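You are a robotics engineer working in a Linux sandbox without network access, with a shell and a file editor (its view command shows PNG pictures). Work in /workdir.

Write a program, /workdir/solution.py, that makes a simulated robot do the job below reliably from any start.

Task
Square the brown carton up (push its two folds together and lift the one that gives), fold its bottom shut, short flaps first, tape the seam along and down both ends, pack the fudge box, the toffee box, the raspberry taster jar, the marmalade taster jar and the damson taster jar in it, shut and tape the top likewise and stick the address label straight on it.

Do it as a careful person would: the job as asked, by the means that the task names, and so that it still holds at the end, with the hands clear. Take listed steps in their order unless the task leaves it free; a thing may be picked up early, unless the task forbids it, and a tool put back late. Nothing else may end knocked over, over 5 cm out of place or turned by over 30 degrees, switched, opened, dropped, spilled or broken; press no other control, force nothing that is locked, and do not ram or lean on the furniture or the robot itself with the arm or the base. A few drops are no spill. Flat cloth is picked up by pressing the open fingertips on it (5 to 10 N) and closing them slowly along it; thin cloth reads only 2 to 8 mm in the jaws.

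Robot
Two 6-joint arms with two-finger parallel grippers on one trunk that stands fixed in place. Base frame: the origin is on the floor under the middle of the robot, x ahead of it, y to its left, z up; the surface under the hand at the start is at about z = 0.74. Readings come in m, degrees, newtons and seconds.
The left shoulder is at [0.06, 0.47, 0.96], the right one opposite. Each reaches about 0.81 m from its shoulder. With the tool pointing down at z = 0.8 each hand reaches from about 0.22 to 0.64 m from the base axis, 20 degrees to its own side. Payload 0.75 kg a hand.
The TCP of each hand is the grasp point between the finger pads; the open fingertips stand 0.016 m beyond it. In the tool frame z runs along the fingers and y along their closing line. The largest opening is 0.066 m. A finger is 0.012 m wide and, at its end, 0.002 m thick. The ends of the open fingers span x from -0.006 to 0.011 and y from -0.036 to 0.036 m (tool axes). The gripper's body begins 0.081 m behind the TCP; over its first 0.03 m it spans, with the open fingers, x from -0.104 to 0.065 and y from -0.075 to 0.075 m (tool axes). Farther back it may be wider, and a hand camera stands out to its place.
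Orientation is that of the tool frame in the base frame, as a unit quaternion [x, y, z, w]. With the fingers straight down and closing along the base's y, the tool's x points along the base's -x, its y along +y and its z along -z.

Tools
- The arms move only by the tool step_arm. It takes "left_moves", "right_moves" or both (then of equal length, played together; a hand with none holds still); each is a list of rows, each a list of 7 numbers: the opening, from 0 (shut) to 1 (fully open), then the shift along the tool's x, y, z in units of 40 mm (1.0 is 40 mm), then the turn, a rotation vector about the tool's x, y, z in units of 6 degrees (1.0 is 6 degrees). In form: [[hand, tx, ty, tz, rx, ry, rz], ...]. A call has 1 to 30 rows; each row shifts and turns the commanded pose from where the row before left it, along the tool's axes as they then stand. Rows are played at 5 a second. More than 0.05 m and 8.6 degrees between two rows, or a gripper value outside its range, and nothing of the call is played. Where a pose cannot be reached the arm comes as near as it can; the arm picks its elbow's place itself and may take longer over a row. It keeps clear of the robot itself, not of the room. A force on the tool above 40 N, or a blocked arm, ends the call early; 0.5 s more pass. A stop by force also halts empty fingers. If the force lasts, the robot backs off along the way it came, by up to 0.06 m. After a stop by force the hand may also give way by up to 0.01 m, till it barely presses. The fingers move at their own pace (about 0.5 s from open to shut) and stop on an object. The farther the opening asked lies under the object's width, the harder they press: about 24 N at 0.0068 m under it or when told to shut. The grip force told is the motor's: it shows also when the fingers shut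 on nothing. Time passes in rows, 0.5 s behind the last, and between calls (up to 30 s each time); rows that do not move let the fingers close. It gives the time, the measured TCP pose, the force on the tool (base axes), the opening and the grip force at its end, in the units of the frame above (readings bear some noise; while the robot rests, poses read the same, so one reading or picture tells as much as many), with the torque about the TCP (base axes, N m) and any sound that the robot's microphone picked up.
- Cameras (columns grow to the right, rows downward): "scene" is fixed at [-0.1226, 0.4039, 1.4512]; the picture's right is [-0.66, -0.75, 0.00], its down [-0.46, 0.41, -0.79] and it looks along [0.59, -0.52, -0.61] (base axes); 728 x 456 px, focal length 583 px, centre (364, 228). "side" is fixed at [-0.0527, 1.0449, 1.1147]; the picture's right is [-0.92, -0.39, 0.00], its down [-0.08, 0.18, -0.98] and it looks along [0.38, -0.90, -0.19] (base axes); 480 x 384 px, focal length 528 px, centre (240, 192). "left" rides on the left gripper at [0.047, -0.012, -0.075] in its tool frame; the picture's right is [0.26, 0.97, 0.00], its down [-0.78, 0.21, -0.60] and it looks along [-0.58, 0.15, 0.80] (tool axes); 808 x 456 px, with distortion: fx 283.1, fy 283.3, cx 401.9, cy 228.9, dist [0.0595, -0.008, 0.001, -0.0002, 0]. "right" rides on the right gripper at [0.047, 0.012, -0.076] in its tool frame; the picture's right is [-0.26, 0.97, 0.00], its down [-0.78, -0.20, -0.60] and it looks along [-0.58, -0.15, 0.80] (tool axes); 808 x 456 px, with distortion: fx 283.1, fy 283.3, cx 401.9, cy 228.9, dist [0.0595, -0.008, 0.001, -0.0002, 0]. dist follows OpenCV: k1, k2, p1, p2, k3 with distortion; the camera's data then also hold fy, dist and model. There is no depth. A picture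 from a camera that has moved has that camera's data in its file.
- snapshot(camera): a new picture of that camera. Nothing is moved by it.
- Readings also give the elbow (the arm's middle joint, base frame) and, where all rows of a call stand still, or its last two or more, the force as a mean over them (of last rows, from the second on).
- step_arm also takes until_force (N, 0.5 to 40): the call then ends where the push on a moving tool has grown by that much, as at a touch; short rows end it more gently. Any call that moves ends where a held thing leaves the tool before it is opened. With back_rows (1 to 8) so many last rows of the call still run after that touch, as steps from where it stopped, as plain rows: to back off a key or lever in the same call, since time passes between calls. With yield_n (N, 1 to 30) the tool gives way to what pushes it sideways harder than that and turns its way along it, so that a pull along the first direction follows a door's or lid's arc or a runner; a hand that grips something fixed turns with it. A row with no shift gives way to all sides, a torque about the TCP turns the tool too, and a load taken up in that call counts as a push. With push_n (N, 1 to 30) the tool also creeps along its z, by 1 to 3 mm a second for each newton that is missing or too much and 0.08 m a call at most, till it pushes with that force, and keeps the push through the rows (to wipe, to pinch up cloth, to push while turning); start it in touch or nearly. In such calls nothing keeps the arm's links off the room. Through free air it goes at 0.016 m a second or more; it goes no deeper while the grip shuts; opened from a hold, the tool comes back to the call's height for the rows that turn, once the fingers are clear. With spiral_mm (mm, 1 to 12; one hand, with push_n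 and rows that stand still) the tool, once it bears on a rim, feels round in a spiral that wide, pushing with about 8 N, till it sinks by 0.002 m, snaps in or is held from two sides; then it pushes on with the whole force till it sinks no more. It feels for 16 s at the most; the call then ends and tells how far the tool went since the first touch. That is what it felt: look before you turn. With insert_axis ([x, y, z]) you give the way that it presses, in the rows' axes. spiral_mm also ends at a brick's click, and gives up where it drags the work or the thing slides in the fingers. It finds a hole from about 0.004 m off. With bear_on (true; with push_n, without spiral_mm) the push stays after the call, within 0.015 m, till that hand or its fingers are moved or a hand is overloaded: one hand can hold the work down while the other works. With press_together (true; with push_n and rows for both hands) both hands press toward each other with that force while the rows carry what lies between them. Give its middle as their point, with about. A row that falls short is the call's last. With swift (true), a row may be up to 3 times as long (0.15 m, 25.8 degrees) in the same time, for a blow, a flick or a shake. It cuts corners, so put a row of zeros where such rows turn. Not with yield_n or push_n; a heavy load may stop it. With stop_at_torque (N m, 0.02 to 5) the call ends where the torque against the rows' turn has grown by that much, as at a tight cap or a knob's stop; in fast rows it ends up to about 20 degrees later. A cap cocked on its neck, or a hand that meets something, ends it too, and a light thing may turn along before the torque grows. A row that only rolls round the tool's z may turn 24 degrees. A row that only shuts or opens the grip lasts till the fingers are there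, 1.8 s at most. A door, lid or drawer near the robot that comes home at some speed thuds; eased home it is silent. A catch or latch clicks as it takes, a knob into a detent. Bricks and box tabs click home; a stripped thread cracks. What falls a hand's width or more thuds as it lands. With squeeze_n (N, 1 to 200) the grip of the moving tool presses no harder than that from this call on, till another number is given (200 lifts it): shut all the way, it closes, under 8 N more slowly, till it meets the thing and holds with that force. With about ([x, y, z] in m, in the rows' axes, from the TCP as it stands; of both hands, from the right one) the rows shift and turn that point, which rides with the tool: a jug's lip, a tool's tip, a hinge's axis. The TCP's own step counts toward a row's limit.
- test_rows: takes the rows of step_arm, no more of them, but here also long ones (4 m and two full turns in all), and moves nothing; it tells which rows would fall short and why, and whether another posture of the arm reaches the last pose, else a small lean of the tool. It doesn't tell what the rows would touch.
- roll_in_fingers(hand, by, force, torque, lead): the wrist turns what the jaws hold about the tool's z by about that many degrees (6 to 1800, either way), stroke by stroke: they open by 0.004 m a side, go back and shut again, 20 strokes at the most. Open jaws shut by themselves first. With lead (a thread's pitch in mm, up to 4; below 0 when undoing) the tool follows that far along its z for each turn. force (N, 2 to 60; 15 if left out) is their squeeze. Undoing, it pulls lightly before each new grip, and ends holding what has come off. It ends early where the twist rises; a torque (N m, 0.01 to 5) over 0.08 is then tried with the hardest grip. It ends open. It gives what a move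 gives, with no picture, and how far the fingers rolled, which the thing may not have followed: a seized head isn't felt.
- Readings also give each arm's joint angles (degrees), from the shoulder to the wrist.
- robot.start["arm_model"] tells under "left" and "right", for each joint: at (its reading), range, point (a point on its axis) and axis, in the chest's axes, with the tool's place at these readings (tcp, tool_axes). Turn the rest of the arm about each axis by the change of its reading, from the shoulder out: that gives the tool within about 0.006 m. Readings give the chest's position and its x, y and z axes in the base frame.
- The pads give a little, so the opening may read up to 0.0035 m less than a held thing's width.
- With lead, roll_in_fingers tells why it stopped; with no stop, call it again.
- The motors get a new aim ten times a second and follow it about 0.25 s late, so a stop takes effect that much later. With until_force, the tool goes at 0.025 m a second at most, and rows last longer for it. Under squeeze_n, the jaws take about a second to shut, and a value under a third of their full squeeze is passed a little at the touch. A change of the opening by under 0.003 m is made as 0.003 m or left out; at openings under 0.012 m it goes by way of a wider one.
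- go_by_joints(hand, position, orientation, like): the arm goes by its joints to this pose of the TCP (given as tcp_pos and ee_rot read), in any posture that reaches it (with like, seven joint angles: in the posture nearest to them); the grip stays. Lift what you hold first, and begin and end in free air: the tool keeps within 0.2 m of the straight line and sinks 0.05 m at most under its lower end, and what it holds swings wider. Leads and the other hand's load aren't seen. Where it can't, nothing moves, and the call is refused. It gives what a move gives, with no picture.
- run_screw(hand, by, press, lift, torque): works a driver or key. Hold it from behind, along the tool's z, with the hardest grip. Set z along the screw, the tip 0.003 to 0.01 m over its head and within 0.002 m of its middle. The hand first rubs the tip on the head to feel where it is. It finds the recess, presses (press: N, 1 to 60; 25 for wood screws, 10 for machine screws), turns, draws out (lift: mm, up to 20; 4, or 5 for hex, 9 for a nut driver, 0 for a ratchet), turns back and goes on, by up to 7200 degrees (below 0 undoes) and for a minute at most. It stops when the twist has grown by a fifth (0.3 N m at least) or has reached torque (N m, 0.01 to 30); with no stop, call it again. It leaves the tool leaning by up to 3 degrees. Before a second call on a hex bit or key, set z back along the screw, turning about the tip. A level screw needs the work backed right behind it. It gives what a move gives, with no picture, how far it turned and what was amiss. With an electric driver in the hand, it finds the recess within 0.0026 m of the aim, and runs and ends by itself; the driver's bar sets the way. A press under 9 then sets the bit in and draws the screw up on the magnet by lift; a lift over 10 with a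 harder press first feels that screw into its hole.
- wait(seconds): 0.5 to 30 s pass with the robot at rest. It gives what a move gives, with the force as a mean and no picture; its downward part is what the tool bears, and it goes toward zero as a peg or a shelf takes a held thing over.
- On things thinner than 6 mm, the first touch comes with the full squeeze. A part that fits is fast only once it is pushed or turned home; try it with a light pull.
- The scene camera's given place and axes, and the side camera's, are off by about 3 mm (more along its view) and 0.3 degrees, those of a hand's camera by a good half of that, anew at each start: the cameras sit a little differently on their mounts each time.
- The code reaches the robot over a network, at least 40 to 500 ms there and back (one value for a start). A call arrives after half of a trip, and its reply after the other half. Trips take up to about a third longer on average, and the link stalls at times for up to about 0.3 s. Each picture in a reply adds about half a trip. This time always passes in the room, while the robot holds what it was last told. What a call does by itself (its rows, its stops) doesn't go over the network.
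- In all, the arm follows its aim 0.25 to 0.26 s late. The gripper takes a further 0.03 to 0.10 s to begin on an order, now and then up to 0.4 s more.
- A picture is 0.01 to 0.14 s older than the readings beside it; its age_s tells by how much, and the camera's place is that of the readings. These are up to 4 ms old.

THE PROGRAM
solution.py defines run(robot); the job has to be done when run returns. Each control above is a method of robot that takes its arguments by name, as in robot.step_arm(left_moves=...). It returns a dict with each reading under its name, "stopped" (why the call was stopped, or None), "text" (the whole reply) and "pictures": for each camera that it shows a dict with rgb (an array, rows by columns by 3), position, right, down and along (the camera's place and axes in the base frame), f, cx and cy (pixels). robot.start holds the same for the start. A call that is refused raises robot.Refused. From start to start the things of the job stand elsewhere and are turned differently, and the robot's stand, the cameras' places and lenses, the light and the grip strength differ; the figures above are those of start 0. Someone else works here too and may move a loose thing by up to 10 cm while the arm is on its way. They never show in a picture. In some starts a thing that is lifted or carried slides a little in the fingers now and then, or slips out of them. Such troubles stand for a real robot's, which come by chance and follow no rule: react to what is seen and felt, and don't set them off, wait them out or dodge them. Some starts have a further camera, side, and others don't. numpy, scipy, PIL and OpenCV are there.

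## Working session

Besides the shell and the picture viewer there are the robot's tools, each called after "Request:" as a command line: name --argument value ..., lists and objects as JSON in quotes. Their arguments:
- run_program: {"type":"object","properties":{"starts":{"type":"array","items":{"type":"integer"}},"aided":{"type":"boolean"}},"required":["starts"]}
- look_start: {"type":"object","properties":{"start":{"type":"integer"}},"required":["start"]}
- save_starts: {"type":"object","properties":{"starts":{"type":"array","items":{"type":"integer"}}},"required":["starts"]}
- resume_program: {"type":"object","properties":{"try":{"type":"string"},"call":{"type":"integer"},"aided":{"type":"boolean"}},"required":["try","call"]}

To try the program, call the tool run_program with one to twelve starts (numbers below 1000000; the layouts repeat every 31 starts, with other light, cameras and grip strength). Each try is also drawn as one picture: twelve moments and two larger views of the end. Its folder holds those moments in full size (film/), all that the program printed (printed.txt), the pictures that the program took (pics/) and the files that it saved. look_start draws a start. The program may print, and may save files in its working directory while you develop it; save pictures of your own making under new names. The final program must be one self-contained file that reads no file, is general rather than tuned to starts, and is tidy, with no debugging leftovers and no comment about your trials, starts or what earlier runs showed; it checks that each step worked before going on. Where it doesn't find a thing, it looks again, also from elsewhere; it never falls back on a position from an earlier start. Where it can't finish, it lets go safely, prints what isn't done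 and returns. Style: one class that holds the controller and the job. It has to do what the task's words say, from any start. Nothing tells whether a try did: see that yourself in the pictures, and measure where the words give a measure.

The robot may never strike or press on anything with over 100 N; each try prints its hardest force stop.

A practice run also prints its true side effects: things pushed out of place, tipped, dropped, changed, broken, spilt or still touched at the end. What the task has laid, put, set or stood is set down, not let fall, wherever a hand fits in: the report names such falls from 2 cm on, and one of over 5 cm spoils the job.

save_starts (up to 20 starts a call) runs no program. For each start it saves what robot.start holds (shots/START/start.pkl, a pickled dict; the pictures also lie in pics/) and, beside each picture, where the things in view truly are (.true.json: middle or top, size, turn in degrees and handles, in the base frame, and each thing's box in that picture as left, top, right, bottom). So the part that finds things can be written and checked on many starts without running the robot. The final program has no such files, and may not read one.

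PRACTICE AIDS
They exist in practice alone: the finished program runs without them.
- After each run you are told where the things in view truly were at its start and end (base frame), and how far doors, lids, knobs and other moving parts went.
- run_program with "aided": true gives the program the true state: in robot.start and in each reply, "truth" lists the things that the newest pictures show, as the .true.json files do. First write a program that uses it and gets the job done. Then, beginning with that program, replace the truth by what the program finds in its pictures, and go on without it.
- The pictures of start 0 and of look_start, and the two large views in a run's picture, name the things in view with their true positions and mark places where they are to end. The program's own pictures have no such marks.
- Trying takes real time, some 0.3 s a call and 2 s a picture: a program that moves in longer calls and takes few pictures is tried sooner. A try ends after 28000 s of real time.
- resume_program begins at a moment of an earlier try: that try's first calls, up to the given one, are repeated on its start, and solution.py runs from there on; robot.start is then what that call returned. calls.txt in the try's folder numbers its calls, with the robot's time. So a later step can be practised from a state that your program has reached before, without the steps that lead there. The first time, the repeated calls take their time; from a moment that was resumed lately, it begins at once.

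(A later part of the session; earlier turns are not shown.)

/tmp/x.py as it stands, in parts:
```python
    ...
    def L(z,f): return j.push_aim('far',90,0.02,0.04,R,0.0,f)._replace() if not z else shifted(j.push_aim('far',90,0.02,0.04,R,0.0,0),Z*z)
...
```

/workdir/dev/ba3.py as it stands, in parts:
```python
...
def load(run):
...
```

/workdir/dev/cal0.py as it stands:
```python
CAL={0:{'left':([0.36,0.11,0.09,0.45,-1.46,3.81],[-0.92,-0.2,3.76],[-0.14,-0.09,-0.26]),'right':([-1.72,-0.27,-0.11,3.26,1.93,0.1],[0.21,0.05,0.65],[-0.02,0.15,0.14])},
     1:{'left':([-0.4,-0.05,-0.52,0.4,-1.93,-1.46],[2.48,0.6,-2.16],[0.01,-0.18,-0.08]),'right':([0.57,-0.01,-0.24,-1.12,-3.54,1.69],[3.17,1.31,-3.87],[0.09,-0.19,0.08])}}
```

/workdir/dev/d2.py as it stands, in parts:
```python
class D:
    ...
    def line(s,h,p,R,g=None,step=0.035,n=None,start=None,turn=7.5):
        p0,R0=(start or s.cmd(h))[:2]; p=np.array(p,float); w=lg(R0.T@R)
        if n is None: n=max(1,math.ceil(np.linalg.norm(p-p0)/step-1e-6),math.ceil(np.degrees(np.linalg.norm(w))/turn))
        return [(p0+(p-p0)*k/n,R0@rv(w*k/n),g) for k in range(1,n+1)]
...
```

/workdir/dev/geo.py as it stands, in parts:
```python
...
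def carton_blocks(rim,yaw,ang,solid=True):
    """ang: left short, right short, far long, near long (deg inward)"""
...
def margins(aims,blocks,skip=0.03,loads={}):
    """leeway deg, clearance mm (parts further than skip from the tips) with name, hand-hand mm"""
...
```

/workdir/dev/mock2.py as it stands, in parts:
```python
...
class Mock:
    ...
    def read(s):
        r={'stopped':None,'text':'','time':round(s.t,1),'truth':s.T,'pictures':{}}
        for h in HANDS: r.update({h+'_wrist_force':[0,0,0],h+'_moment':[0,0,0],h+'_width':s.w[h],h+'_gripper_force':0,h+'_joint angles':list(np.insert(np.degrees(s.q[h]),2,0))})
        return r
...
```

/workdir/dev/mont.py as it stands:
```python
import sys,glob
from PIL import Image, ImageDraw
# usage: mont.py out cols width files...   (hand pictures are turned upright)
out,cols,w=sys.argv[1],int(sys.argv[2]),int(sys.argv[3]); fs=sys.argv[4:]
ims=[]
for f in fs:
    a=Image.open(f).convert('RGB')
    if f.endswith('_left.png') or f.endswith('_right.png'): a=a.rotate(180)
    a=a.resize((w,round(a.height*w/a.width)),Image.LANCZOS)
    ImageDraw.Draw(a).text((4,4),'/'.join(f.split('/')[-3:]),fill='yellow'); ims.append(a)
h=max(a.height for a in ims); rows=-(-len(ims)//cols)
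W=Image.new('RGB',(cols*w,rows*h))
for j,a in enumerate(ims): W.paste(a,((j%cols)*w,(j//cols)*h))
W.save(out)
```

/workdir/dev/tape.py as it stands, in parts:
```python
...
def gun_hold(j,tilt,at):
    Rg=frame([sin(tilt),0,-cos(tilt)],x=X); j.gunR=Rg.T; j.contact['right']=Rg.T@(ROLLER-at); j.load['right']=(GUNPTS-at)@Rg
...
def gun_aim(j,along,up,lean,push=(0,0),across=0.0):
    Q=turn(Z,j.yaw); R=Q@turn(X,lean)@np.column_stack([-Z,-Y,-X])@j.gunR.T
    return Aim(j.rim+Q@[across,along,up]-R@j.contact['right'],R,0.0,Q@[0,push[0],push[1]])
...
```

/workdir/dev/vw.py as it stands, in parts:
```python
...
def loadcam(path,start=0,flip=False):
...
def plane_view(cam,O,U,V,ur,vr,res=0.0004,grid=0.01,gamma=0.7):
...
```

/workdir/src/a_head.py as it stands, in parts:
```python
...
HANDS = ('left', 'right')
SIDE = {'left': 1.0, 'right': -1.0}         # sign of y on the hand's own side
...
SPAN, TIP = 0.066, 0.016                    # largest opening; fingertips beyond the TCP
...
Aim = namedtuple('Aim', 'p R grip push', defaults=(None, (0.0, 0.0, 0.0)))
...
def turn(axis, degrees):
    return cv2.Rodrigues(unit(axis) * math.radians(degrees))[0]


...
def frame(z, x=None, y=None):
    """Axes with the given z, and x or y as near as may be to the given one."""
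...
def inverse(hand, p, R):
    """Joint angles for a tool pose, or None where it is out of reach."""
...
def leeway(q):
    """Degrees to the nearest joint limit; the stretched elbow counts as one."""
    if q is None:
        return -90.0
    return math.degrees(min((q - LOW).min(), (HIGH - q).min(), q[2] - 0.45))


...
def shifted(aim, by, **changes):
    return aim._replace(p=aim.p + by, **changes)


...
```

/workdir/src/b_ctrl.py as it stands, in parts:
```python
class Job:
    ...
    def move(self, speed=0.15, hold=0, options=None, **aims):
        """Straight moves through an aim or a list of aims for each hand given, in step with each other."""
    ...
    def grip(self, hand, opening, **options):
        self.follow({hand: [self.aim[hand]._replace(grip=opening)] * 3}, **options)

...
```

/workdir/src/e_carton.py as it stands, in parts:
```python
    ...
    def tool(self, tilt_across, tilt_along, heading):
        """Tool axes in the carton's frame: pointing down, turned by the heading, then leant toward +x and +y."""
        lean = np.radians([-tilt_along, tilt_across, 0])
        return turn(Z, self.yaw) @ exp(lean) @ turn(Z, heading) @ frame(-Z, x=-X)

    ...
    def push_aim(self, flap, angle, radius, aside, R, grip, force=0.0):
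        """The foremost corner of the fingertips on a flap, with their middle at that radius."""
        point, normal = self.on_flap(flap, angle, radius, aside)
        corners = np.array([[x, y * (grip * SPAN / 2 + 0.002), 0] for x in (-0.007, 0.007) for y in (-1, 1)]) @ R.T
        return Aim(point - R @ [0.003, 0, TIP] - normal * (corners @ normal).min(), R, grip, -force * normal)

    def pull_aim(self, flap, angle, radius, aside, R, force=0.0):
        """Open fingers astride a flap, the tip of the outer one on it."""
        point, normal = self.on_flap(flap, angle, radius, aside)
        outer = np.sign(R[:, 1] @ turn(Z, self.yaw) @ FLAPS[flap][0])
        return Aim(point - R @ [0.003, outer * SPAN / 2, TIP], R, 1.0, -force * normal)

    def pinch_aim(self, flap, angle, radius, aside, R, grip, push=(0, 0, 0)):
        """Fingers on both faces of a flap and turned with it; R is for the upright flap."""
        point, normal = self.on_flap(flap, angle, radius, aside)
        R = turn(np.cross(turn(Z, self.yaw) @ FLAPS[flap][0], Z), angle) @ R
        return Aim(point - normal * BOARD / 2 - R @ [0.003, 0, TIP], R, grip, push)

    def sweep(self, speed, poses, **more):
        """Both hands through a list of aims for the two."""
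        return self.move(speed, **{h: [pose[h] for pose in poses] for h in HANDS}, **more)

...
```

```bash
cd /workdir && cat > /tmp/l.py <<'EOF'
import json,glob
for i in range(31):
    T={}
    for f in sorted(glob.glob(f'/workdir/shots/{i}/pics/*.true.json')):
        for t in json.load(open(f))['things']: T[t['name']]=t
    def g(n,y=True):
        t=T.get(n); return '-' if not t else f"{t['centre'][0]*100:.0f},{t['centre'][1]*100:.0f}"+(f"/{t['yaw']:.0f}" if y else '')
    other=[n for n in T if not any(k in n for k in('carton','jar','fudge','toffee','label','gun'))]
    print(i,'C',g('brown carton'),'F',g('fudge box'),'T',g('toffee box'),'L',g('address label'),'J',*[g(n+' taster jar',0) for n in('raspberry','marmalade','damson')],*other)
EOF
python3 /tmp/l.py; python3 dev/mont.py pics/a.png 4 480 $(for i in 1 2 3 4 5 6 7 8 9 10 11 12; do ls shots/$i/pics/*scene.png; done)
```

```text
0 C 42,-6/-90 F 61,-22/-16 T 61,-30/19 L 63,7/-90 J 33,11 48,9 34,17
1 C 39,0/-85 F 62,-7/-76 T 61,-18/165 L 64,16/-77 J 28,28 36,21 44,19
2 C 40,-19/-98 F 62,-26/44 T 59,-37/-54 L 60,-5/-91 J 48,-0 29,10 59,7
3 C 44,-8/-86 F 63,-8/-74 T 64,-20/-113 L 63,9/-124 J 51,12 38,18 34,7
4 C 42,-6/-90 F 61,-9/46 T 62,-28/48 L 63,7/-90 J 51,9 30,16 54,16
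5 C 39,-9/-79 F 58,-14/-12 T 58,-26/-76 L 61,6/-87 J 28,16 40,10 43,18
6 C 37,-18/-74 F 63,-19/-104 T 60,-33/76 L 57,1/-122 J 30,2 46,9 45,2
7 C 42,-10/-112 F 61,-13/-161 T 60,-30/115 L 62,10/-76 J 33,22 30,10 52,12
8 C 49,-10/-88 F 68,-13/-109 T 67,-25/108 L 65,10/-129 J 35,6 50,6 48,15
9 C 34,0/-100 F 57,0/21 T 57,-18/58 L 60,14/-82 J 29,17 38,28 49,15 teal t-shirt
10 C 44,-8/-102 F 61,-12/-85 T 60,-23/-115 L 56,12/-92 J 37,24 42,14 29,7
11 C 41,-8/-83 F 59,-12/19 T 61,-24/61 L 56,0/-79 J 32,16 49,12 36,8
12 C 40,-0/-110 F 60,8/148 T 63,-12/-12 L 61,21/-90 J 35,18 44,19 46,32
13 C 38,4/-108 F 61,7/-5 T 62,-17/48 L 63,18/-93 J 30,22 39,22 51,23
14 C 47,-9/-91 F 69,-17/70 T 64,-28/157 L 60,7/-77 J 32,18 35,8 50,16
15 C 43,-7/-84 F 54,12/-76 T 63,-28/49 L 64,12/-98 J 38,8 46,10 37,19
16 C 32,2/-83 F 57,-1/-66 T 55,-17/-162 L 62,18/-63 J 29,34 47,20 29,19
17 C 31,1/-76 F 56,-10/-116 T 56,-19/10 L 58,16/-84 J 37,20 49,10 50,0
18 C 40,-10/-82 F 63,-7/-178 T 62,-26/-129 L 64,11/-71 J 34,20 38,9 48,10
19 C 42,-6/-90 F 62,-6/171 T 60,-17/-138 L 63,7/-90 J 36,17 46,19 55,13
20 C 47,8/-90 F 64,9/-79 T 64,-14/40 L 68,22/-90 J 32,26 46,30 59,25
21 C 38,-3/-77 F 62,-6/-24 T 61,-20/176 L 60,21/-70 J 39,18 43,28 58,4
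22 C 38,-6/-80 F 60,-18/14 T 62,-30/-125 L 56,15/-68 J 58,-0 46,10 29,16
23 C - F 62,-7/-36 T 63,-29/-180 L 61,7/-80 J 32,10 57,19 42,9
24 C 43,-10/-80 F 60,4/86 T 62,-21/-74 L 60,17/-88 J 30,4 40,10 42,19
25 C 41,-11/-100 F 65,-12/-81 T 68,-26/-180 L 62,5/-61 J 42,14 32,15 49,6
26 C 42,-10/-89 F 45,10/74 T 60,-30/107 L 59,11/-82 J 28,10 28,18 41,22
27 C 33,-12/-106 F 55,-20/-88 T 59,-30/91 L 62,-6/-77 J 34,10 50,-3 42,13
28 C 41,-8/-115 F 62,-5/128 T 65,-28/-130 L 66,10/-93 J 52,20 39,22 43,13
29 C 37,-16/-86 F 65,-12/-129 T 64,-30/-175 L 60,7/-82 J 34,13 43,7 56,-8
30 C 42,-6/-90 F 59,-6/-83 T 59,-24/-87 L 63,7/-90 J 31,11 38,10 45,16
```

View /workdir/pics/a.png

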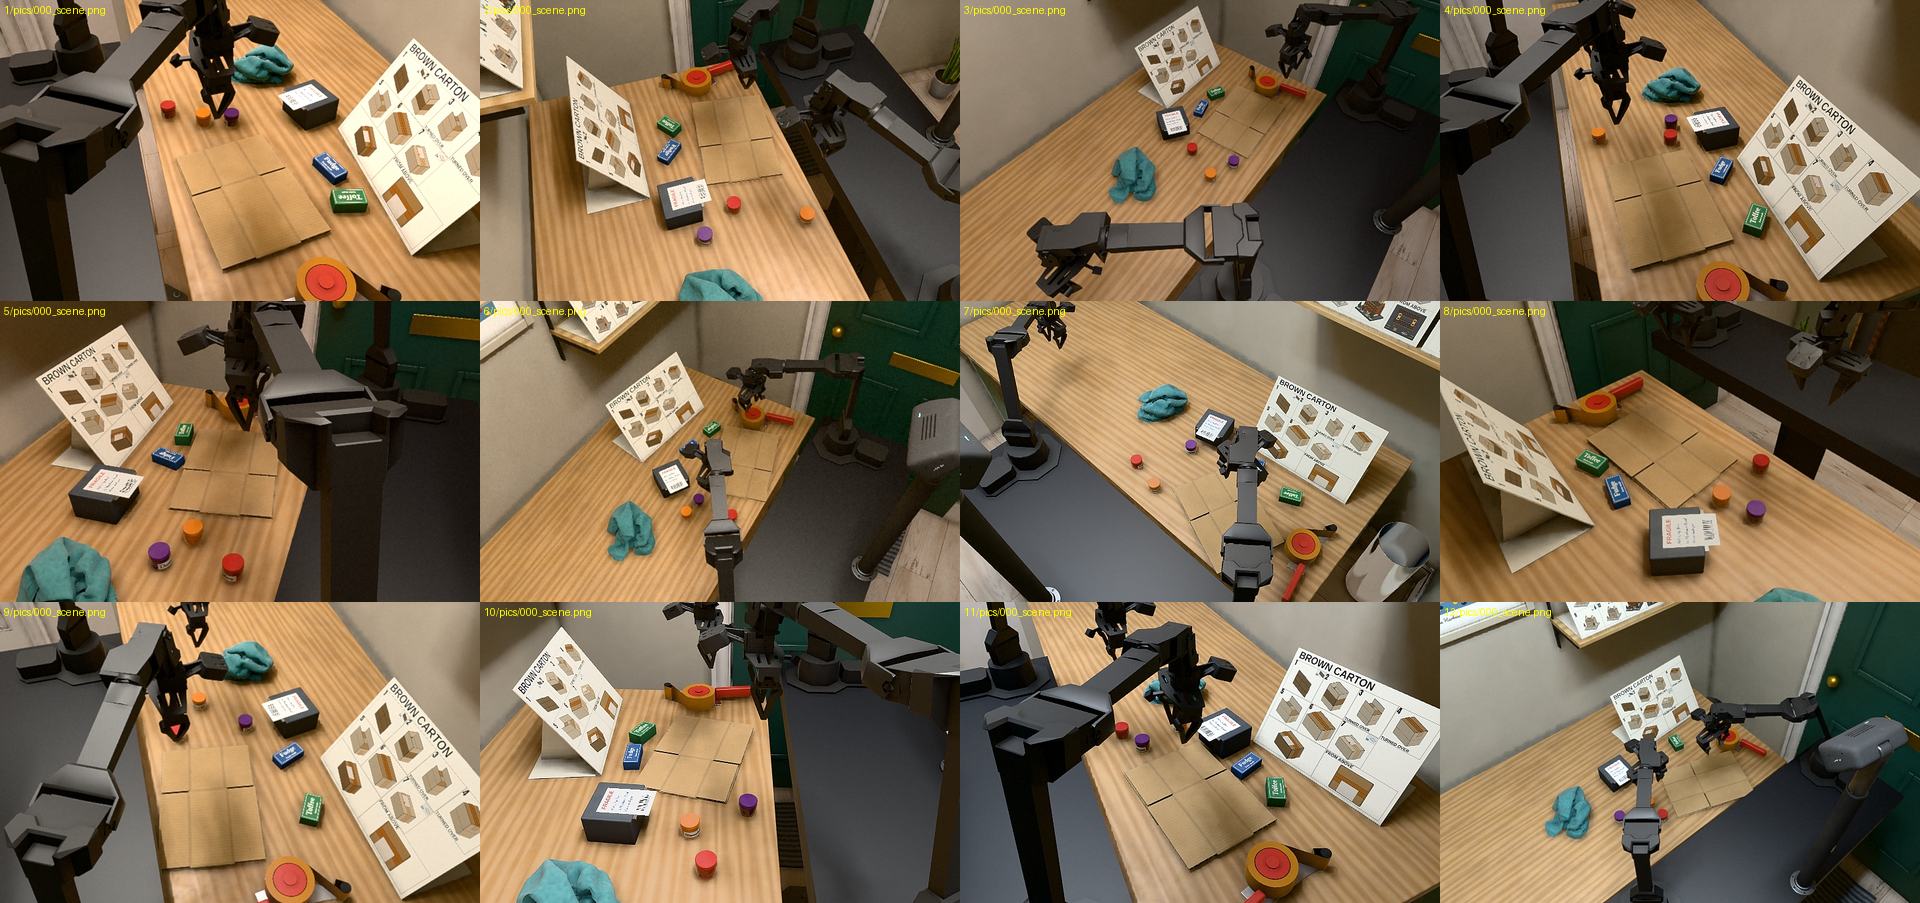

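```bash
cd /workdir
cat > src/f_shut.py <<'EOF'

    def shut_short_flaps(self):
        """The left hand draws its flap in and ends between the two, holding both down."""
        steep, flat = self.tool(*self.LEFT_SHORT, 0), self.tool(0, -50, 90)

        def both(left, right):
            return {'left': self.pull_aim('left', *left[:2], 0.012, steep, left[2]),
                    'right': self.push_aim('right', *right[:2], 0, flat, 1.0, right[2])}
        above = both((-18, 0.055, 0), (-22, 0.05, 0))
        self.travel(left=shifted(above['left'], Z * 0.05), right=above['right'])
        self.move(0.08, **both((-15, 0.055, 0), (-15, 0.05, 0)))
        self.settle(*HANDS)
        self.sweep(0.05, [both(*step) for step in (
            ((0, 0.055, 0), (0, 0.05, 0)), ((20, 0.055, 1), (20, 0.05, 2)), ((40, 0.055, 2), (45, 0.05, 3)),
            ((60, 0.057, 2.5), (65, 0.047, 4)), ((80, 0.06, 3), (88, 0.042, 5)),
            ((92, 0.066, 3), (102, 0.036, 6)), ((101, 0.072, 3), (106, 0.033, 7)))])
        self.mark('short')
        back = [self.push_aim('right', a, 0.036, 0, flat, 1.0) for a in (80, 60)]
        self.move(0.06, left=self.aim['left']._replace(push=-Z * 6),
                  right=[back[0], shifted(back[1], self.way(-0.05, 0, 0.03))])
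        self.mark('handed over')

    def shut_near_flap(self, flared):
        """Breaks the crease with a pinch, then pushes the flap down while the left hand makes room."""
        aside = self.way(-0.06, 0, 0.01)

        def pinch(angle, grip, force=0):
            return self.pinch_aim('near', angle, 0.054, -0.07, self.tool(0, -72, -90), grip, -Z * force)

        def push(angle, force=0, lean=(-39, -40)):
            return self.push_aim('near', angle, 0.06, -0.012, self.tool(*lean, -42), 0.0, force)
        self.travel(right=shifted(pinch(-flared, 0.8), aside))
        self.move(0.08, right=pinch(-flared, 0.8))
        self.settle('right')
        self.grip('right', 0)
        self.mark('pinched')
        self.move(0.05, right=[pinch(a, 0, 4) for a in np.linspace(-flared, 58, 8)[1:]])
        self.mark('creased')
        self.move(0.06, hold=1, right=[pinch(30, 0, 1), pinch(26, 0.3)])
        self.move(right=shifted(pinch(26, 0.3), aside))
        self.mark('let go')
        self.travel(right=push(-5))
        self.move(0.05, right=[push(25), push(40, 2.5), push(58, 5)])
        self.mark('pushed')
        left = self.aim['left']._replace(push=(0, 0, 0))
        self.move(0.1, left=[shifted(left, Z * 0.02), shifted(left, self.way(0.03, 0.03, 0.11))])
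        self.move(0.05, right=[push(75, 7), push(90, 18, (-22, -32))])
        self.mark('near shut')

    def shut_far_flap(self, flared):
        """The left hand draws the last flap in and ends astride the seam."""
        def pull(angle, radius, force=0, down=0):
            aim = self.pull_aim('far', angle, radius, 0.06, self.tool(max(0, -angle) * 0.4, self.LEFT_FAR, -90), force)
            return aim._replace(push=aim.push - Z * down)
        self.travel(left=shifted(pull(-flared - 18, 0.056), Z * 0.05))
        self.move(0.08, left=pull(-flared - 15, 0.056))
        self.move(0.05, left=[pull(-flared, 0.056), *[pull(a, 0.054, 6, 4) for a in np.linspace(15 - flared, 15, 3)],
                              pull(45, 0.05, 7, 3), pull(70, 0.047, 8), pull(90, 0.042, 12)])
        self.move(0.08, left=self.aim['left']._replace(push=-Z * 16),
                  right=shifted(self.aim['right'], self.way(-0.04, -0.04, 0.07), push=(0, 0, 0)))
        self.mark('shut')

    LEFT_SHORT, LEFT_FAR = (8, 0), 22

    def way(self, along, across, up):
        return turn(Z, self.yaw) @ [across, along, up]

    def mark(self, tag):
        pass
EOF
cat > dev/plan.py <<'EOF'
"""dry planner: records aims, gives leeway / clearances per mark"""
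exec(open('/workdir/dev/geo.py').read())
class Dry(Job):
    def __init__(s,rim,yaw):
        s.rim=np.array(rim,float); s.yaw=yaw; s.contact={h:Z*TIP for h in HANDS}; s.load={h:np.empty((0,3)) for h in HANDS}; s.blocks={}
        s.aim={h:Aim(np.array([0.3,0.35*SIDE[h],1.02]),frame(-Z,x=-X),1.0) for h in HANDS}; s.rec=[]; s.marks=[]
    def pose(s,h): return s.aim[h][:2]
    def width(s,h): return 0.02
    def follow(s,paths,**o):
        n=max(map(len,paths.values()))
        for k in range(n):
            for h,p in paths.items(): a=p[min(k,len(p)-1)]; s.aim[h]=a._replace(grip=s.aim[h].grip if a.grip is None else a.grip)
            s.rec.append(dict(s.aim))
    def travel(s,**aims): s.follow({h:[a] for h,a in aims.items()})
    def settle(s,*h,**k): pass
    def mark(s,tag): s.marks.append((tag,s.rec)); s.rec=[]
    def lee(s): return {t:[round(min(leeway(inverse(h,*a[h][:2])) for a in r[::2]+r[-1:])) for h in HANDS] for t,r in s.marks if r}
    def full(s,blocks={},step=3):
        for t,r in s.marks:
            if not r: continue
            M=[margins(a,blocks,loads={h:l for h,l in s.load.items() if len(l)}) for a in r[::step]+r[-1:]]
            print(f'{t:12}',' '.join(f"{h[0]}: lee {min(m[0][h][0] for m in M):.0f} clr %.0f %s"%min(m[0][h][1:] for m in M) for h in HANDS),'hh %.0f'%min(m[1] for m in M))
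EOF
cat > /tmp/g.py <<'EOF'
exec(open('/workdir/dev/plan.py').read()); exec(open('/workdir/dev/tape.py').read())
at=np.array([-0.05,-0.0165,-0.008])
def path(): return [(-0.125,-0.05,60),(-0.112,0,60),(-0.1,0.02,15),(-0.09,.012,3),(0,.012,5),(0.09,.012,-5),(0.125,0.015,-45),(0.125,0,-53),(0.125,-0.055,-53)]
for yaw in (40,45,50,55):
  for cx in (0.32,0.35):
    for cy in (-0.05,-0.07,-0.09,-0.11):
      o=[]
      for rim,fl in ((0.917,0),(0.841,45)):
        j=Dry([cx,cy,rim],yaw); j.LEFT_SHORT=(14,8); j.LEFT_FAR=25; j.shut_short_flaps(); j.shut_near_flap(fl); j.shut_far_flap(fl); L=j.lee()
        gun_hold(j,46.5,at); t=min(leeway(inverse('right',*gun_aim(j,*p)[:2])) for p in path())
        o.append((min(v[0] for v in L.values()),min(v[1] for v in L.values()),round(t)))
      print(yaw,cx,cy,o)
EOF
python3 /tmp/g.py
```

```text
40 0.32 -0.05 [(25, 14, -90), (21, 13, -90)]
40 0.32 -0.07 [(15, 13, -90), (17, 15, -90)]
40 0.32 -0.09 [(1, 12, -90), (12, 16, 4)]
40 0.32 -0.11 [(-90, 11, 5), (5, 15, 12)]
40 0.35 -0.05 [(14, 11, -90), (17, 9, -90)]
40 0.35 -0.07 [(0, 10, -90), (12, 10, -90)]
40 0.35 -0.09 [(-90, 9, -90), (6, 11, 7)]
40 0.35 -0.11 [(-90, 8, 8), (-90, 12, 13)]
45 0.32 -0.05 [(27, 9, -90), (22, 9, -90)]
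45 0.32 -0.07 [(20, 8, -90), (18, 11, 9)]
45 0.32 -0.09 [(9, 7, 12), (14, 11, 15)]
45 0.32 -0.11 [(-90, 6, 24), (8, 11, 19)]
45 0.35 -0.05 [(19, 5, -90), (19, 4, -10)]
45 0.35 -0.07 [(8, 5, -8), (14, 6, 10)]
45 0.35 -0.09 [(-90, 4, 15), (8, 7, 16)]
45 0.35 -0.11 [(-90, 3, 25), (-90, 7, 17)]
50 0.32 -0.05 [(28, 4, 1), (21, 5, 12)]
50 0.32 -0.07 [(23, 3, 18), (20, 7, 16)]
50 0.32 -0.09 [(14, 2, 25), (15, 6, 16)]
50 0.32 -0.11 [(-5, 2, 25), (10, 6, 16)]
50 0.35 -0.05 [(23, 0, 7), (20, -2, 10)]
50 0.35 -0.07 [(14, -1, 19), (16, 1, 11)]
50 0.35 -0.09 [(-2, -2, 19), (10, 2, 11)]
50 0.35 -0.11 [(-90, -2, 19), (-1, 2, 11)]
55 0.32 -0.05 [(29, -2, 17), (18, 0, 10)]
55 0.32 -0.07 [(25, -2, 18), (18, 1, 10)]
55 0.32 -0.09 [(17, -3, 18), (16, 1, 10)]
55 0.32 -0.11 [(2, -3, 18), (11, 1, 10)]
55 0.35 -0.05 [(25, -7, 10), (20, -12, 2)]
55 0.35 -0.07 [(18, -7, 10), (17, -6, 3)]
55 0.35 -0.09 [(4, -7, 11), (12, -4, 3)]
55 0.35 -0.11 [(-90, -8, 11), (5, -4, 3)]
```

```bash
cd /workdir && cat > /tmp/g.py <<'EOF'
exec(open('/workdir/dev/plan.py').read()); exec(open('/workdir/dev/tape.py').read())
for rim,fl in ((0.917,0),(0.841,45)):
    j=Dry([0.335,-0.075,rim],48); j.LEFT_SHORT=(14,8); j.LEFT_FAR=25; j.shut_short_flaps(); j.shut_near_flap(fl); j.shut_far_flap(fl); j.full()
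    for t,r in j.marks:
        if t in('short','pinched','creased','pushed'):
            for a in (r[0],r[-1]): print(t,*[np.degrees(inverse(h,*a[h][:2])).round() for h in HANDS])
EOF
python3 /tmp/g.py; cat > /tmp/r.py <<'EOF'
import sys; sys.path.insert(0,'/workdir/dev')
from vw import *
ims=[]
for i in range(30):
    cam=loadcam(f'/workdir/shots/{i}/pics/000_scene'); im=plane_view(cam,[0,0,0.74],[0,-1,0],[1,0,0],(-0.6,0.65),(0.1,0.85),res=0.004,grid=0,gamma=0.8)
    for x in (0.178,0.25): cv2.line(im,(0,int((0.85-x)/0.004)),(400,int((0.85-x)/0.004)),(255,255,0),1)
    cv2.putText(im,str(i),(2,14),0,0.5,(0,255,255)); ims.append(im)
cv2.imwrite('/workdir/pics/a.png',np.vstack([np.hstack(ims[k:k+6]) for k in range(0,30,6)]))
EOF
python3 /tmp/r.py
```

```text
short        l: lee 19 clr 97 stand r: lee 21 clr 97 stand hh 27
handed over  l: lee 19 clr 97 stand r: lee 20 clr 97 stand hh 26
pinched      l: lee 19 clr 97 stand r: lee 12 clr 97 stand hh 64
creased      l: lee 19 clr 97 stand r: lee 3 clr 97 stand hh 36
let go       l: lee 19 clr 97 stand r: lee 5 clr 97 stand hh 38
pushed       l: lee 19 clr 97 stand r: lee 38 clr 97 stand hh 26
near shut    l: lee 15 clr 97 stand r: lee 37 clr 97 stand hh 28
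shut         l: lee 40 clr 97 stand r: lee 42 clr 97 stand hh 25
short [ 61.  23.  65.  11.  80. 108.] [  22.   40.   61.   45.  102. -116.]
short [ 58.  47.  45.  11.  77. 104.] [  28.   37.   74.   46.   91. -119.]
pinched [ 58.  47.  45.  11.  77. 104.] [ 13.  34.  82.  57. 111.  52.]
pinched [ 58.  47.  45.  11.  77. 104.] [ 20.  29.  92.  59. 103.  50.]
creased [ 58.  47.  45.  11.  77. 104.] [ 20.  31.  90.  59. 104.  55.]
creased [ 58.  47.  45.  11.  77. 104.] [ 25.  51.  62.  63. 120. 115.]
pushed [ 58.  47.  45.  11.  77. 104.] [ 31.  -6. 130.  71.  51. -21.]
pushed [ 58.  47.  45.  11.  77. 104.] [ 34.   7. 119.  73.  48. -22.]
short        l: lee 16 clr 97 stand r: lee 21 clr 97 stand hh 27
handed over  l: lee 16 clr 97 stand r: lee 22 clr 97 stand hh 26
pinched      l: lee 16 clr 97 stand r: lee 26 clr 73 table hh 99
creased      l: lee 16 clr 97 stand r: lee 6 clr 62 table hh 36
let go       l: lee 16 clr 97 stand r: lee 9 clr 69 table hh 38
pushed       l: lee 16 clr 97 stand r: lee 35 clr 97 stand hh 26
near shut    l: lee 17 clr 97 stand r: lee 34 clr 97 stand hh 28
shut         l: lee 26 clr 65 stand r: lee 34 clr 97 stand hh 20
short [ 61.  24.  77.  12.  67. 106.] [  22.   45.   67.   44.   95. -123.]
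short [ 58.  50.  54.  12.  65. 102.] [  28.   44.   77.   46.   84. -126.]
pinched [ 58.  50.  54.  12.  65. 102.] [  7.  37. 103.  60.  97. -12.]
pinched [ 58.  50.  54.  12.  65. 102.] [ 14.  34. 112.  65.  91. -16.]
creased [ 58.  50.  54.  12.  65. 102.] [ 14.  34. 111.  64.  91.  -9.]
creased [ 58.  50.  54.  12.  65. 102.] [ 25.  60.  61.  59. 116. 107.]
pushed [ 58.  50.  54.  12.  65. 102.] [ 31.   5. 135.  85.  48. -43.]
pushed [ 58.  50.  54.  12.  65. 102.] [ 34.  17. 123.  87.  46. -41.]
```

View /workdir/pics/a.png

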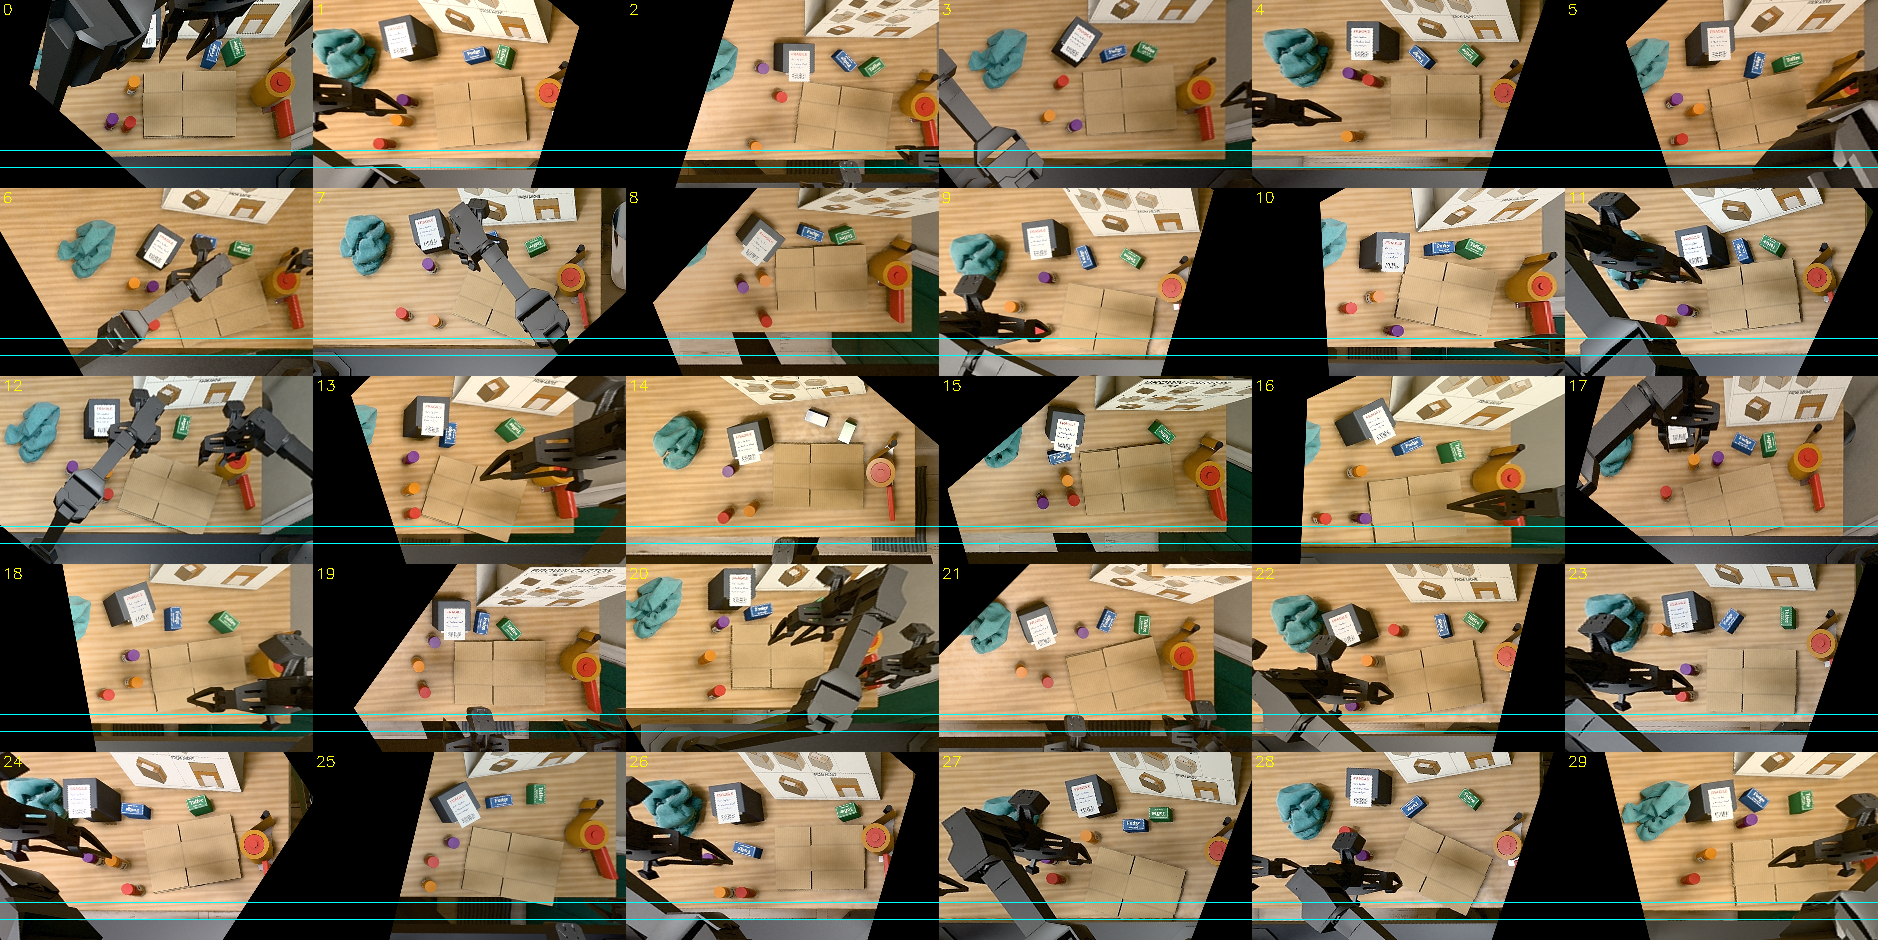

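```bash
cd /workdir && cat > /tmp/r.py <<'EOF'
import sys; sys.path.insert(0,'/workdir/dev')
from vw import *
o=[]
for i in range(31):
    cam=loadcam(f'/workdir/shots/{i}/pics/000_scene'); im=plane_view(cam,[0,0,0.74],[0,-1,0],[1,0,0],(-0.35,0.45),(0.1,0.4),res=0.002,grid=0,gamma=1).astype(float)
    wood=(im[...,2]>1.35*im[...,0])&(im[...,2]>70); f=wood.mean(1); k=np.argmin(np.diff(np.convolve(f,np.ones(3)/3,'same'))[3:-3])+3
    o.append(f'{i}:{0.4-k*0.002:.3f}')
print(*o)
EOF
python3 /tmp/r.py
sed -i 's/self.tool(0, -72, -90), grip/self.tool(*self.PINCH, -90), grip/; s/LEFT_SHORT, LEFT_FAR = (8, 0), 22/LEFT_SHORT, LEFT_FAR, PINCH = (8, 0), 22, (0, -72)/' src/f_shut.py
cat > /tmp/g.py <<'EOF'
exec(open('/workdir/dev/plan.py').read()); exec(open('/workdir/dev/tape.py').read())
at=np.array([-0.05,-0.0165,-0.008])
def path(): return [(-0.125,-0.05,56),(-0.112,0,56),(-0.1,0.02,15),(-0.09,.012,3),(0,.012,5),(0.09,.012,-5),(0.125,0.015,-45),(0.125,0,-53),(0.125,-0.055,-53)]
for yaw in (40,43,46,49):
    for cy in (-0.08,-0.10,-0.12):
      o=[]
      for rim,fl in ((0.917,0),(0.841,45)):
        j=Dry([0.365,cy,rim],yaw); j.LEFT_SHORT=(18,20); j.LEFT_FAR=28; j.PINCH=(0,-55); j.shut_short_flaps(); j.shut_near_flap(fl); j.shut_far_flap(fl); L=j.lee()
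        gun_hold(j,46.5,at); t=min(leeway(inverse('right',*gun_aim(j,*p)[:2])) for p in path())
        o.append((L['short'][0],L['near shut'][0],L['shut'][0],min(v[1] for v in L.values()),round(t)))
      print(yaw,cy,o)
EOF
python3 /tmp/g.py
```

```text
0:0.228 1:0.170 2:0.214 3:0.216 4:0.226 5:0.194 6:0.190 7:0.210 8:0.274 9:0.166 10:0.216 11:0.182 12:0.224 13:0.174 14:0.134 15:0.226 16:0.170 17:0.214 18:0.216 19:0.224 20:0.214 21:0.228 22:0.166 23:0.222 24:0.216 25:0.272 26:0.226 27:0.172 28:0.230 29:0.180 30:0.226
40 -0.08 [(24, 24, 36, -4, -90), (20, 20, 25, 1, -4)]
40 -0.1 [(19, 15, 36, -4, -3), (16, 16, 27, 1, 11)]
40 -0.12 [(8, 0, 32, -4, 17), (11, 11, 27, 1, 16)]
43 -0.08 [(25, 25, 37, -8, -9), (20, 21, 26, -3, 10)]
43 -0.1 [(20, 18, 35, -7, 15), (17, 17, 28, -2, 16)]
43 -0.12 [(11, 6, 31, -7, 25), (12, 12, 27, -2, 20)]
46 -0.08 [(26, 26, 38, -13, 13), (21, 22, 25, -8, 15)]
46 -0.1 [(21, 21, 35, -12, 24), (17, 18, 26, -7, 17)]
46 -0.12 [(14, 10, 31, -11, 24), (13, 13, 26, -6, 17)]
49 -0.08 [(27, 27, 38, -90, 20), (22, 23, 23, -90, 13)]
49 -0.1 [(22, 22, 34, -17, 20), (18, 19, 24, -12, 13)]
49 -0.12 [(16, 13, 30, -15, 20), (14, 14, 25, -10, 13)]
```

```bash
cd /workdir && cat > /tmp/g.py <<'EOF'
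exec(open('/workdir/dev/plan.py').read())
for cx,cy,yaw in ((0.36,-0.10,44),(0.35,-0.10,44),(0.36,-0.115,42)):
  for t in (-65,-75,-85,-95,-105):
    o=[]
    for rim,fl in ((0.917,0),(0.841,45)):
        j=Dry([cx,cy,rim],yaw)
        for a in (-fl,30,50,58):
            A=j.pinch_aim('near',a,0.054,-0.07,j.tool(0,t,-90),0); B=carton_blocks(j.rim,yaw,(97,97,0,a)); del B['near']
            m,_=margins({'right':A},B,skip=0.0); o.append('%.0f/%.0f%s'%(m['right'][0],m['right'][1],m['right'][2][:2]))
    print(cx,cy,yaw,t,*o)
EOF
python3 /tmp/g.py
```

```text
0.36 -0.1 44 -65 23/48bo 11/35bo 2/19bo -1/12bo 37/46bo 17/35bo 7/19bo 3/12bo
0.36 -0.1 44 -75 18/43bo 11/28bo 6/14bo 5/8bo 29/41bo 16/28bo 10/14bo 8/8bo
0.36 -0.1 44 -85 13/35bo 11/20bo 10/9bo 9/4bo 20/32bo 15/20bo 11/9bo 10/4bo
0.36 -0.1 44 -95 8/25bo 11/13bo 13/3bo 13/1bo 11/23bo 13/13bo 12/3bo 11/1bo
0.36 -0.1 44 -105 3/14bo 9/4bo 14/-2bo 16/-4bo 2/13bo 10/4bo 12/-2bo 12/-4bo
0.35 -0.1 44 -65 24/48bo 12/35bo 3/19bo 0/12bo 38/46bo 18/35bo 8/19bo 5/12bo
0.35 -0.1 44 -75 19/43bo 12/28bo 7/14bo 6/8bo 30/41bo 17/28bo 11/14bo 9/8bo
0.35 -0.1 44 -85 14/35bo 12/20bo 11/9bo 10/4bo 21/32bo 15/20bo 13/9bo 11/4bo
0.35 -0.1 44 -95 9/25bo 11/13bo 13/3bo 14/1bo 12/23bo 13/13bo 13/3bo 12/1bo
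0.35 -0.1 44 -105 3/14bo 9/4bo 15/-2bo 17/-4bo 3/13bo 11/4bo 13/-2bo 13/-4bo
0.36 -0.115 42 -65 24/48bo 12/35bo 4/19bo 1/12bo 38/46bo 18/35bo 9/19bo 5/12bo
0.36 -0.115 42 -75 19/43bo 12/28bo 8/14bo 6/8bo 30/41bo 17/28bo 12/14bo 10/8bo
0.36 -0.115 42 -85 14/35bo 12/20bo 11/9bo 10/4bo 21/32bo 15/20bo 13/9bo 12/4bo
0.36 -0.115 42 -95 9/25bo 11/13bo 13/3bo 14/1bo 12/23bo 13/13bo 13/3bo 13/1bo
0.36 -0.115 42 -105 3/14bo 9/4bo 14/-2bo 16/-4bo 3/13bo 10/4bo 13/-2bo 13/-4bo
```

```bash
cd /workdir
cat > src/f_shut.py <<'EOF'

    def shut_short_flaps(self):
        """The right hand draws its flap in and ends between the two, holding both down."""
        flat, steep = self.tool(*self.P1), self.tool(8, 0, 0)

        def both(left, right):
            return {'left': self.push_aim('left', *left[:2], 0, flat, 1.0, left[2]),
                    'right': self.pull_aim('right', *right[:2], 0.012, steep, right[2])}
        above = both((-22, 0.05, 0), (-18, 0.055, 0))
        self.travel(left=above['left'], right=shifted(above['right'], Z * 0.05))
        self.move(0.08, **both((-15, 0.05, 0), (-15, 0.055, 0)))
        self.settle(*HANDS)
        self.mark('at short flaps')
        self.sweep(0.05, [both(*step) for step in (
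            ((0, 0.05, 0), (0, 0.055, 0)), ((20, 0.05, 2), (20, 0.055, 1)), ((45, 0.05, 3), (40, 0.055, 2)),
            ((65, 0.047, 4), (60, 0.057, 2.5)), ((88, 0.042, 5), (80, 0.06, 3)),
            ((102, 0.036, 6), (92, 0.066, 3)), ((106, 0.033, 7), (101, 0.072, 3)))])
        self.mark('short')
        back = [self.push_aim('left', a, 0.036, 0, flat, 1.0) for a in (80, 60)]
        self.move(0.06, right=self.aim['right']._replace(push=-Z * 6),
                  left=[back[0], shifted(back[1], self.way(0.05, 0, 0.03))])
        self.mark('handed over')

    def shut_near_flap(self, flared):
        """The left hand breaks the crease with a pinch; the right one takes over and presses the flap down."""
        aside = self.way(0.06, 0, 0.015)

        def pinch(angle, grip, force=0):
            return self.pinch_aim('near', angle, 0.054, 0.07, self.tool(*self.P2), grip, -Z * force)

        def push(angle, force=0):
            return self.push_aim('near', angle, 0.06, -0.012, self.tool(-22, -32, -42), 0.0, force)
        self.travel(left=shifted(pinch(-flared, 0.8), aside))
        self.move(0.08, left=pinch(-flared, 0.8))
        self.settle('left')
        self.grip('left', 0)
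        self.mark('pinched')
        self.move(0.05, left=[pinch(a, 0, 4) for a in np.linspace(-flared, 52, 8)[1:]])
        self.mark('creased')
        right = self.aim['right']._replace(push=(0, 0, 0))
        self.move(0.1, right=[shifted(right, Z * 0.02), shifted(right, Z * 0.1), shifted(push(45), Z * 0.06), push(40)])
        self.move(0.05, right=push(52, 5), left=pinch(52, 0))
        self.mark('taken over')
        self.grip('left', 0.2)
        self.move(0.1, left=shifted(pinch(52, 0.2), aside))
        self.move(0.05, right=[push(75, 7), push(90, 16)])
        self.mark('near shut')

    def shut_far_flap(self, flared):
        """The left hand draws the last flap in and ends astride the seam."""
        def pull(angle, radius, force=0, down=0):
            aim = self.pull_aim('far', angle, radius, 0.06, self.tool(max(0, -angle) * 0.4, self.P3, -90), force)
            return aim._replace(push=aim.push - Z * down)
        self.travel(left=shifted(pull(-flared - 18, 0.056), Z * 0.05))
        self.move(0.08, left=pull(-flared - 15, 0.056))
        self.mark('at far')
        self.move(0.05, left=[pull(-flared, 0.056), *[pull(a, 0.054, 6, 4) for a in np.linspace(15 - flared, 15, 3)],
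                              pull(45, 0.05, 7, 3), pull(70, 0.047, 8), pull(90, 0.042, 12)])
        self.move(0.08, left=self.aim['left']._replace(push=-Z * 16),
                  right=shifted(self.aim['right'], self.way(-0.04, -0.04, 0.07), push=(0, 0, 0)))
        self.mark('shut')

    P1, P2, P3 = (0, 50, -90), (0, 70, -90), 25

    def way(self, along, across, up):
        return turn(Z, self.yaw) @ [across, along, up]

    def mark(self, tag):
        pass
EOF
cat > /tmp/g.py <<'EOF'
exec(open('/workdir/dev/plan.py').read())
for P1,P2 in (((0,50,-90),(0,70,-90)),((0,50,90),(0,70,90))):
  for rim,fl in ((0.917,0),(0.841,45)):
    j=Dry([0.36,-0.10,rim],50); j.P1=P1; j.P2=P2; j.shut_short_flaps(); j.shut_near_flap(fl); j.shut_far_flap(fl); print(P1,rim)
    if P1[2]<0: j.full()
    for t,r in j.marks:
        if t in('short','creased'):
            print(t,*[np.degrees(inverse('left',*a['left'][:2])).round() for a in (r[0],r[len(r)//2],r[-1])])
EOF
python3 /tmp/g.py
```

```text
(0, 50, -90) 0.917
at short flaps l: lee 24 clr 97 stand r: lee 10 clr 97 stand hh 99
short        l: lee 19 clr 95 stand r: lee 22 clr 97 stand hh 20
handed over  l: lee 19 clr 97 stand r: lee 30 clr 97 stand hh 18
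pinched      l: lee 31 clr 97 stand r: lee 30 clr 97 stand hh 52
creased      l: lee -8 clr 83 stand r: lee 30 clr 97 stand hh 24
taken over   l: lee 21 clr 83 stand r: lee 16 clr 97 stand hh 27
near shut    l: lee 19 clr 83 stand r: lee 48 clr 97 stand hh 74
at far       l: lee 40 clr 97 stand r: lee 48 clr 97 stand hh 71
shut         l: lee 32 clr 97 stand r: lee 48 clr 97 stand hh 21
short [ 78.  14. 103. -57.  34.  79.] [ 74.  23.  93. -55.  31.  74.] [ 74.  25.  96. -62.  29.  82.]
creased [ 84.  27.  93. -95.  40. 118.] [  78.   23.  104. -121.   32.  166.] [  74.   24.  111. -149.   36. -148.]
(0, 50, -90) 0.841
at short flaps l: lee 19 clr 59 stand r: lee 27 clr 97 stand hh 99
short        l: lee 15 clr 29 stand r: lee 25 clr 97 stand hh 20
handed over  l: lee 16 clr 31 stand r: lee 25 clr 97 stand hh 18
pinched      l: lee 14 clr 5 stand r: lee 25 clr 97 stand hh 83
creased      l: lee -10 clr 9 stand r: lee 25 clr 97 stand hh 24
taken over   l: lee 15 clr 13 stand r: lee 26 clr 97 stand hh 27
near shut    l: lee 15 clr 11 stand r: lee 39 clr 97 stand hh 74
at far       l: lee 27 clr 97 stand r: lee 39 clr 97 stand hh 99
shut         l: lee 27 clr 80 stand r: lee 39 clr 97 stand hh 21
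short [ 78.  21. 108. -77.  29. 102.] [ 74.  31.  97. -75.  26.  96.] [ 74.  33.  99. -83.  26. 106.]
creased [ 91.  50.  73. -91.  61.  78.] [  83.   35.   96. -109.   41.  137.] [  74.   35.  111. -155.   46. -140.]
(0, 50, 90) 0.917
short [ 78.  14. 104. -59.  34. -99.] [  74.   23.   95.  -57.   31. -104.] [ 74.  24.  97. -64.  29. -96.]
creased [ 84.  28.  94. -96.  40. -61.] [  79.   24.  104. -122.   32.  -14.] [  74.   25.  111. -149.   37.   32.]
(0, 50, 90) 0.841
short [ 78.  22. 109. -79.  29. -76.] [ 74.  31.  98. -77.  26. -81.] [ 74.  33. 100. -85.  26. -72.]
creased [  91.   50.   75.  -92.   61. -100.] [  84.   36.   97. -110.   42.  -41.] [  74.   36.  110. -155.   46.   40.]
```

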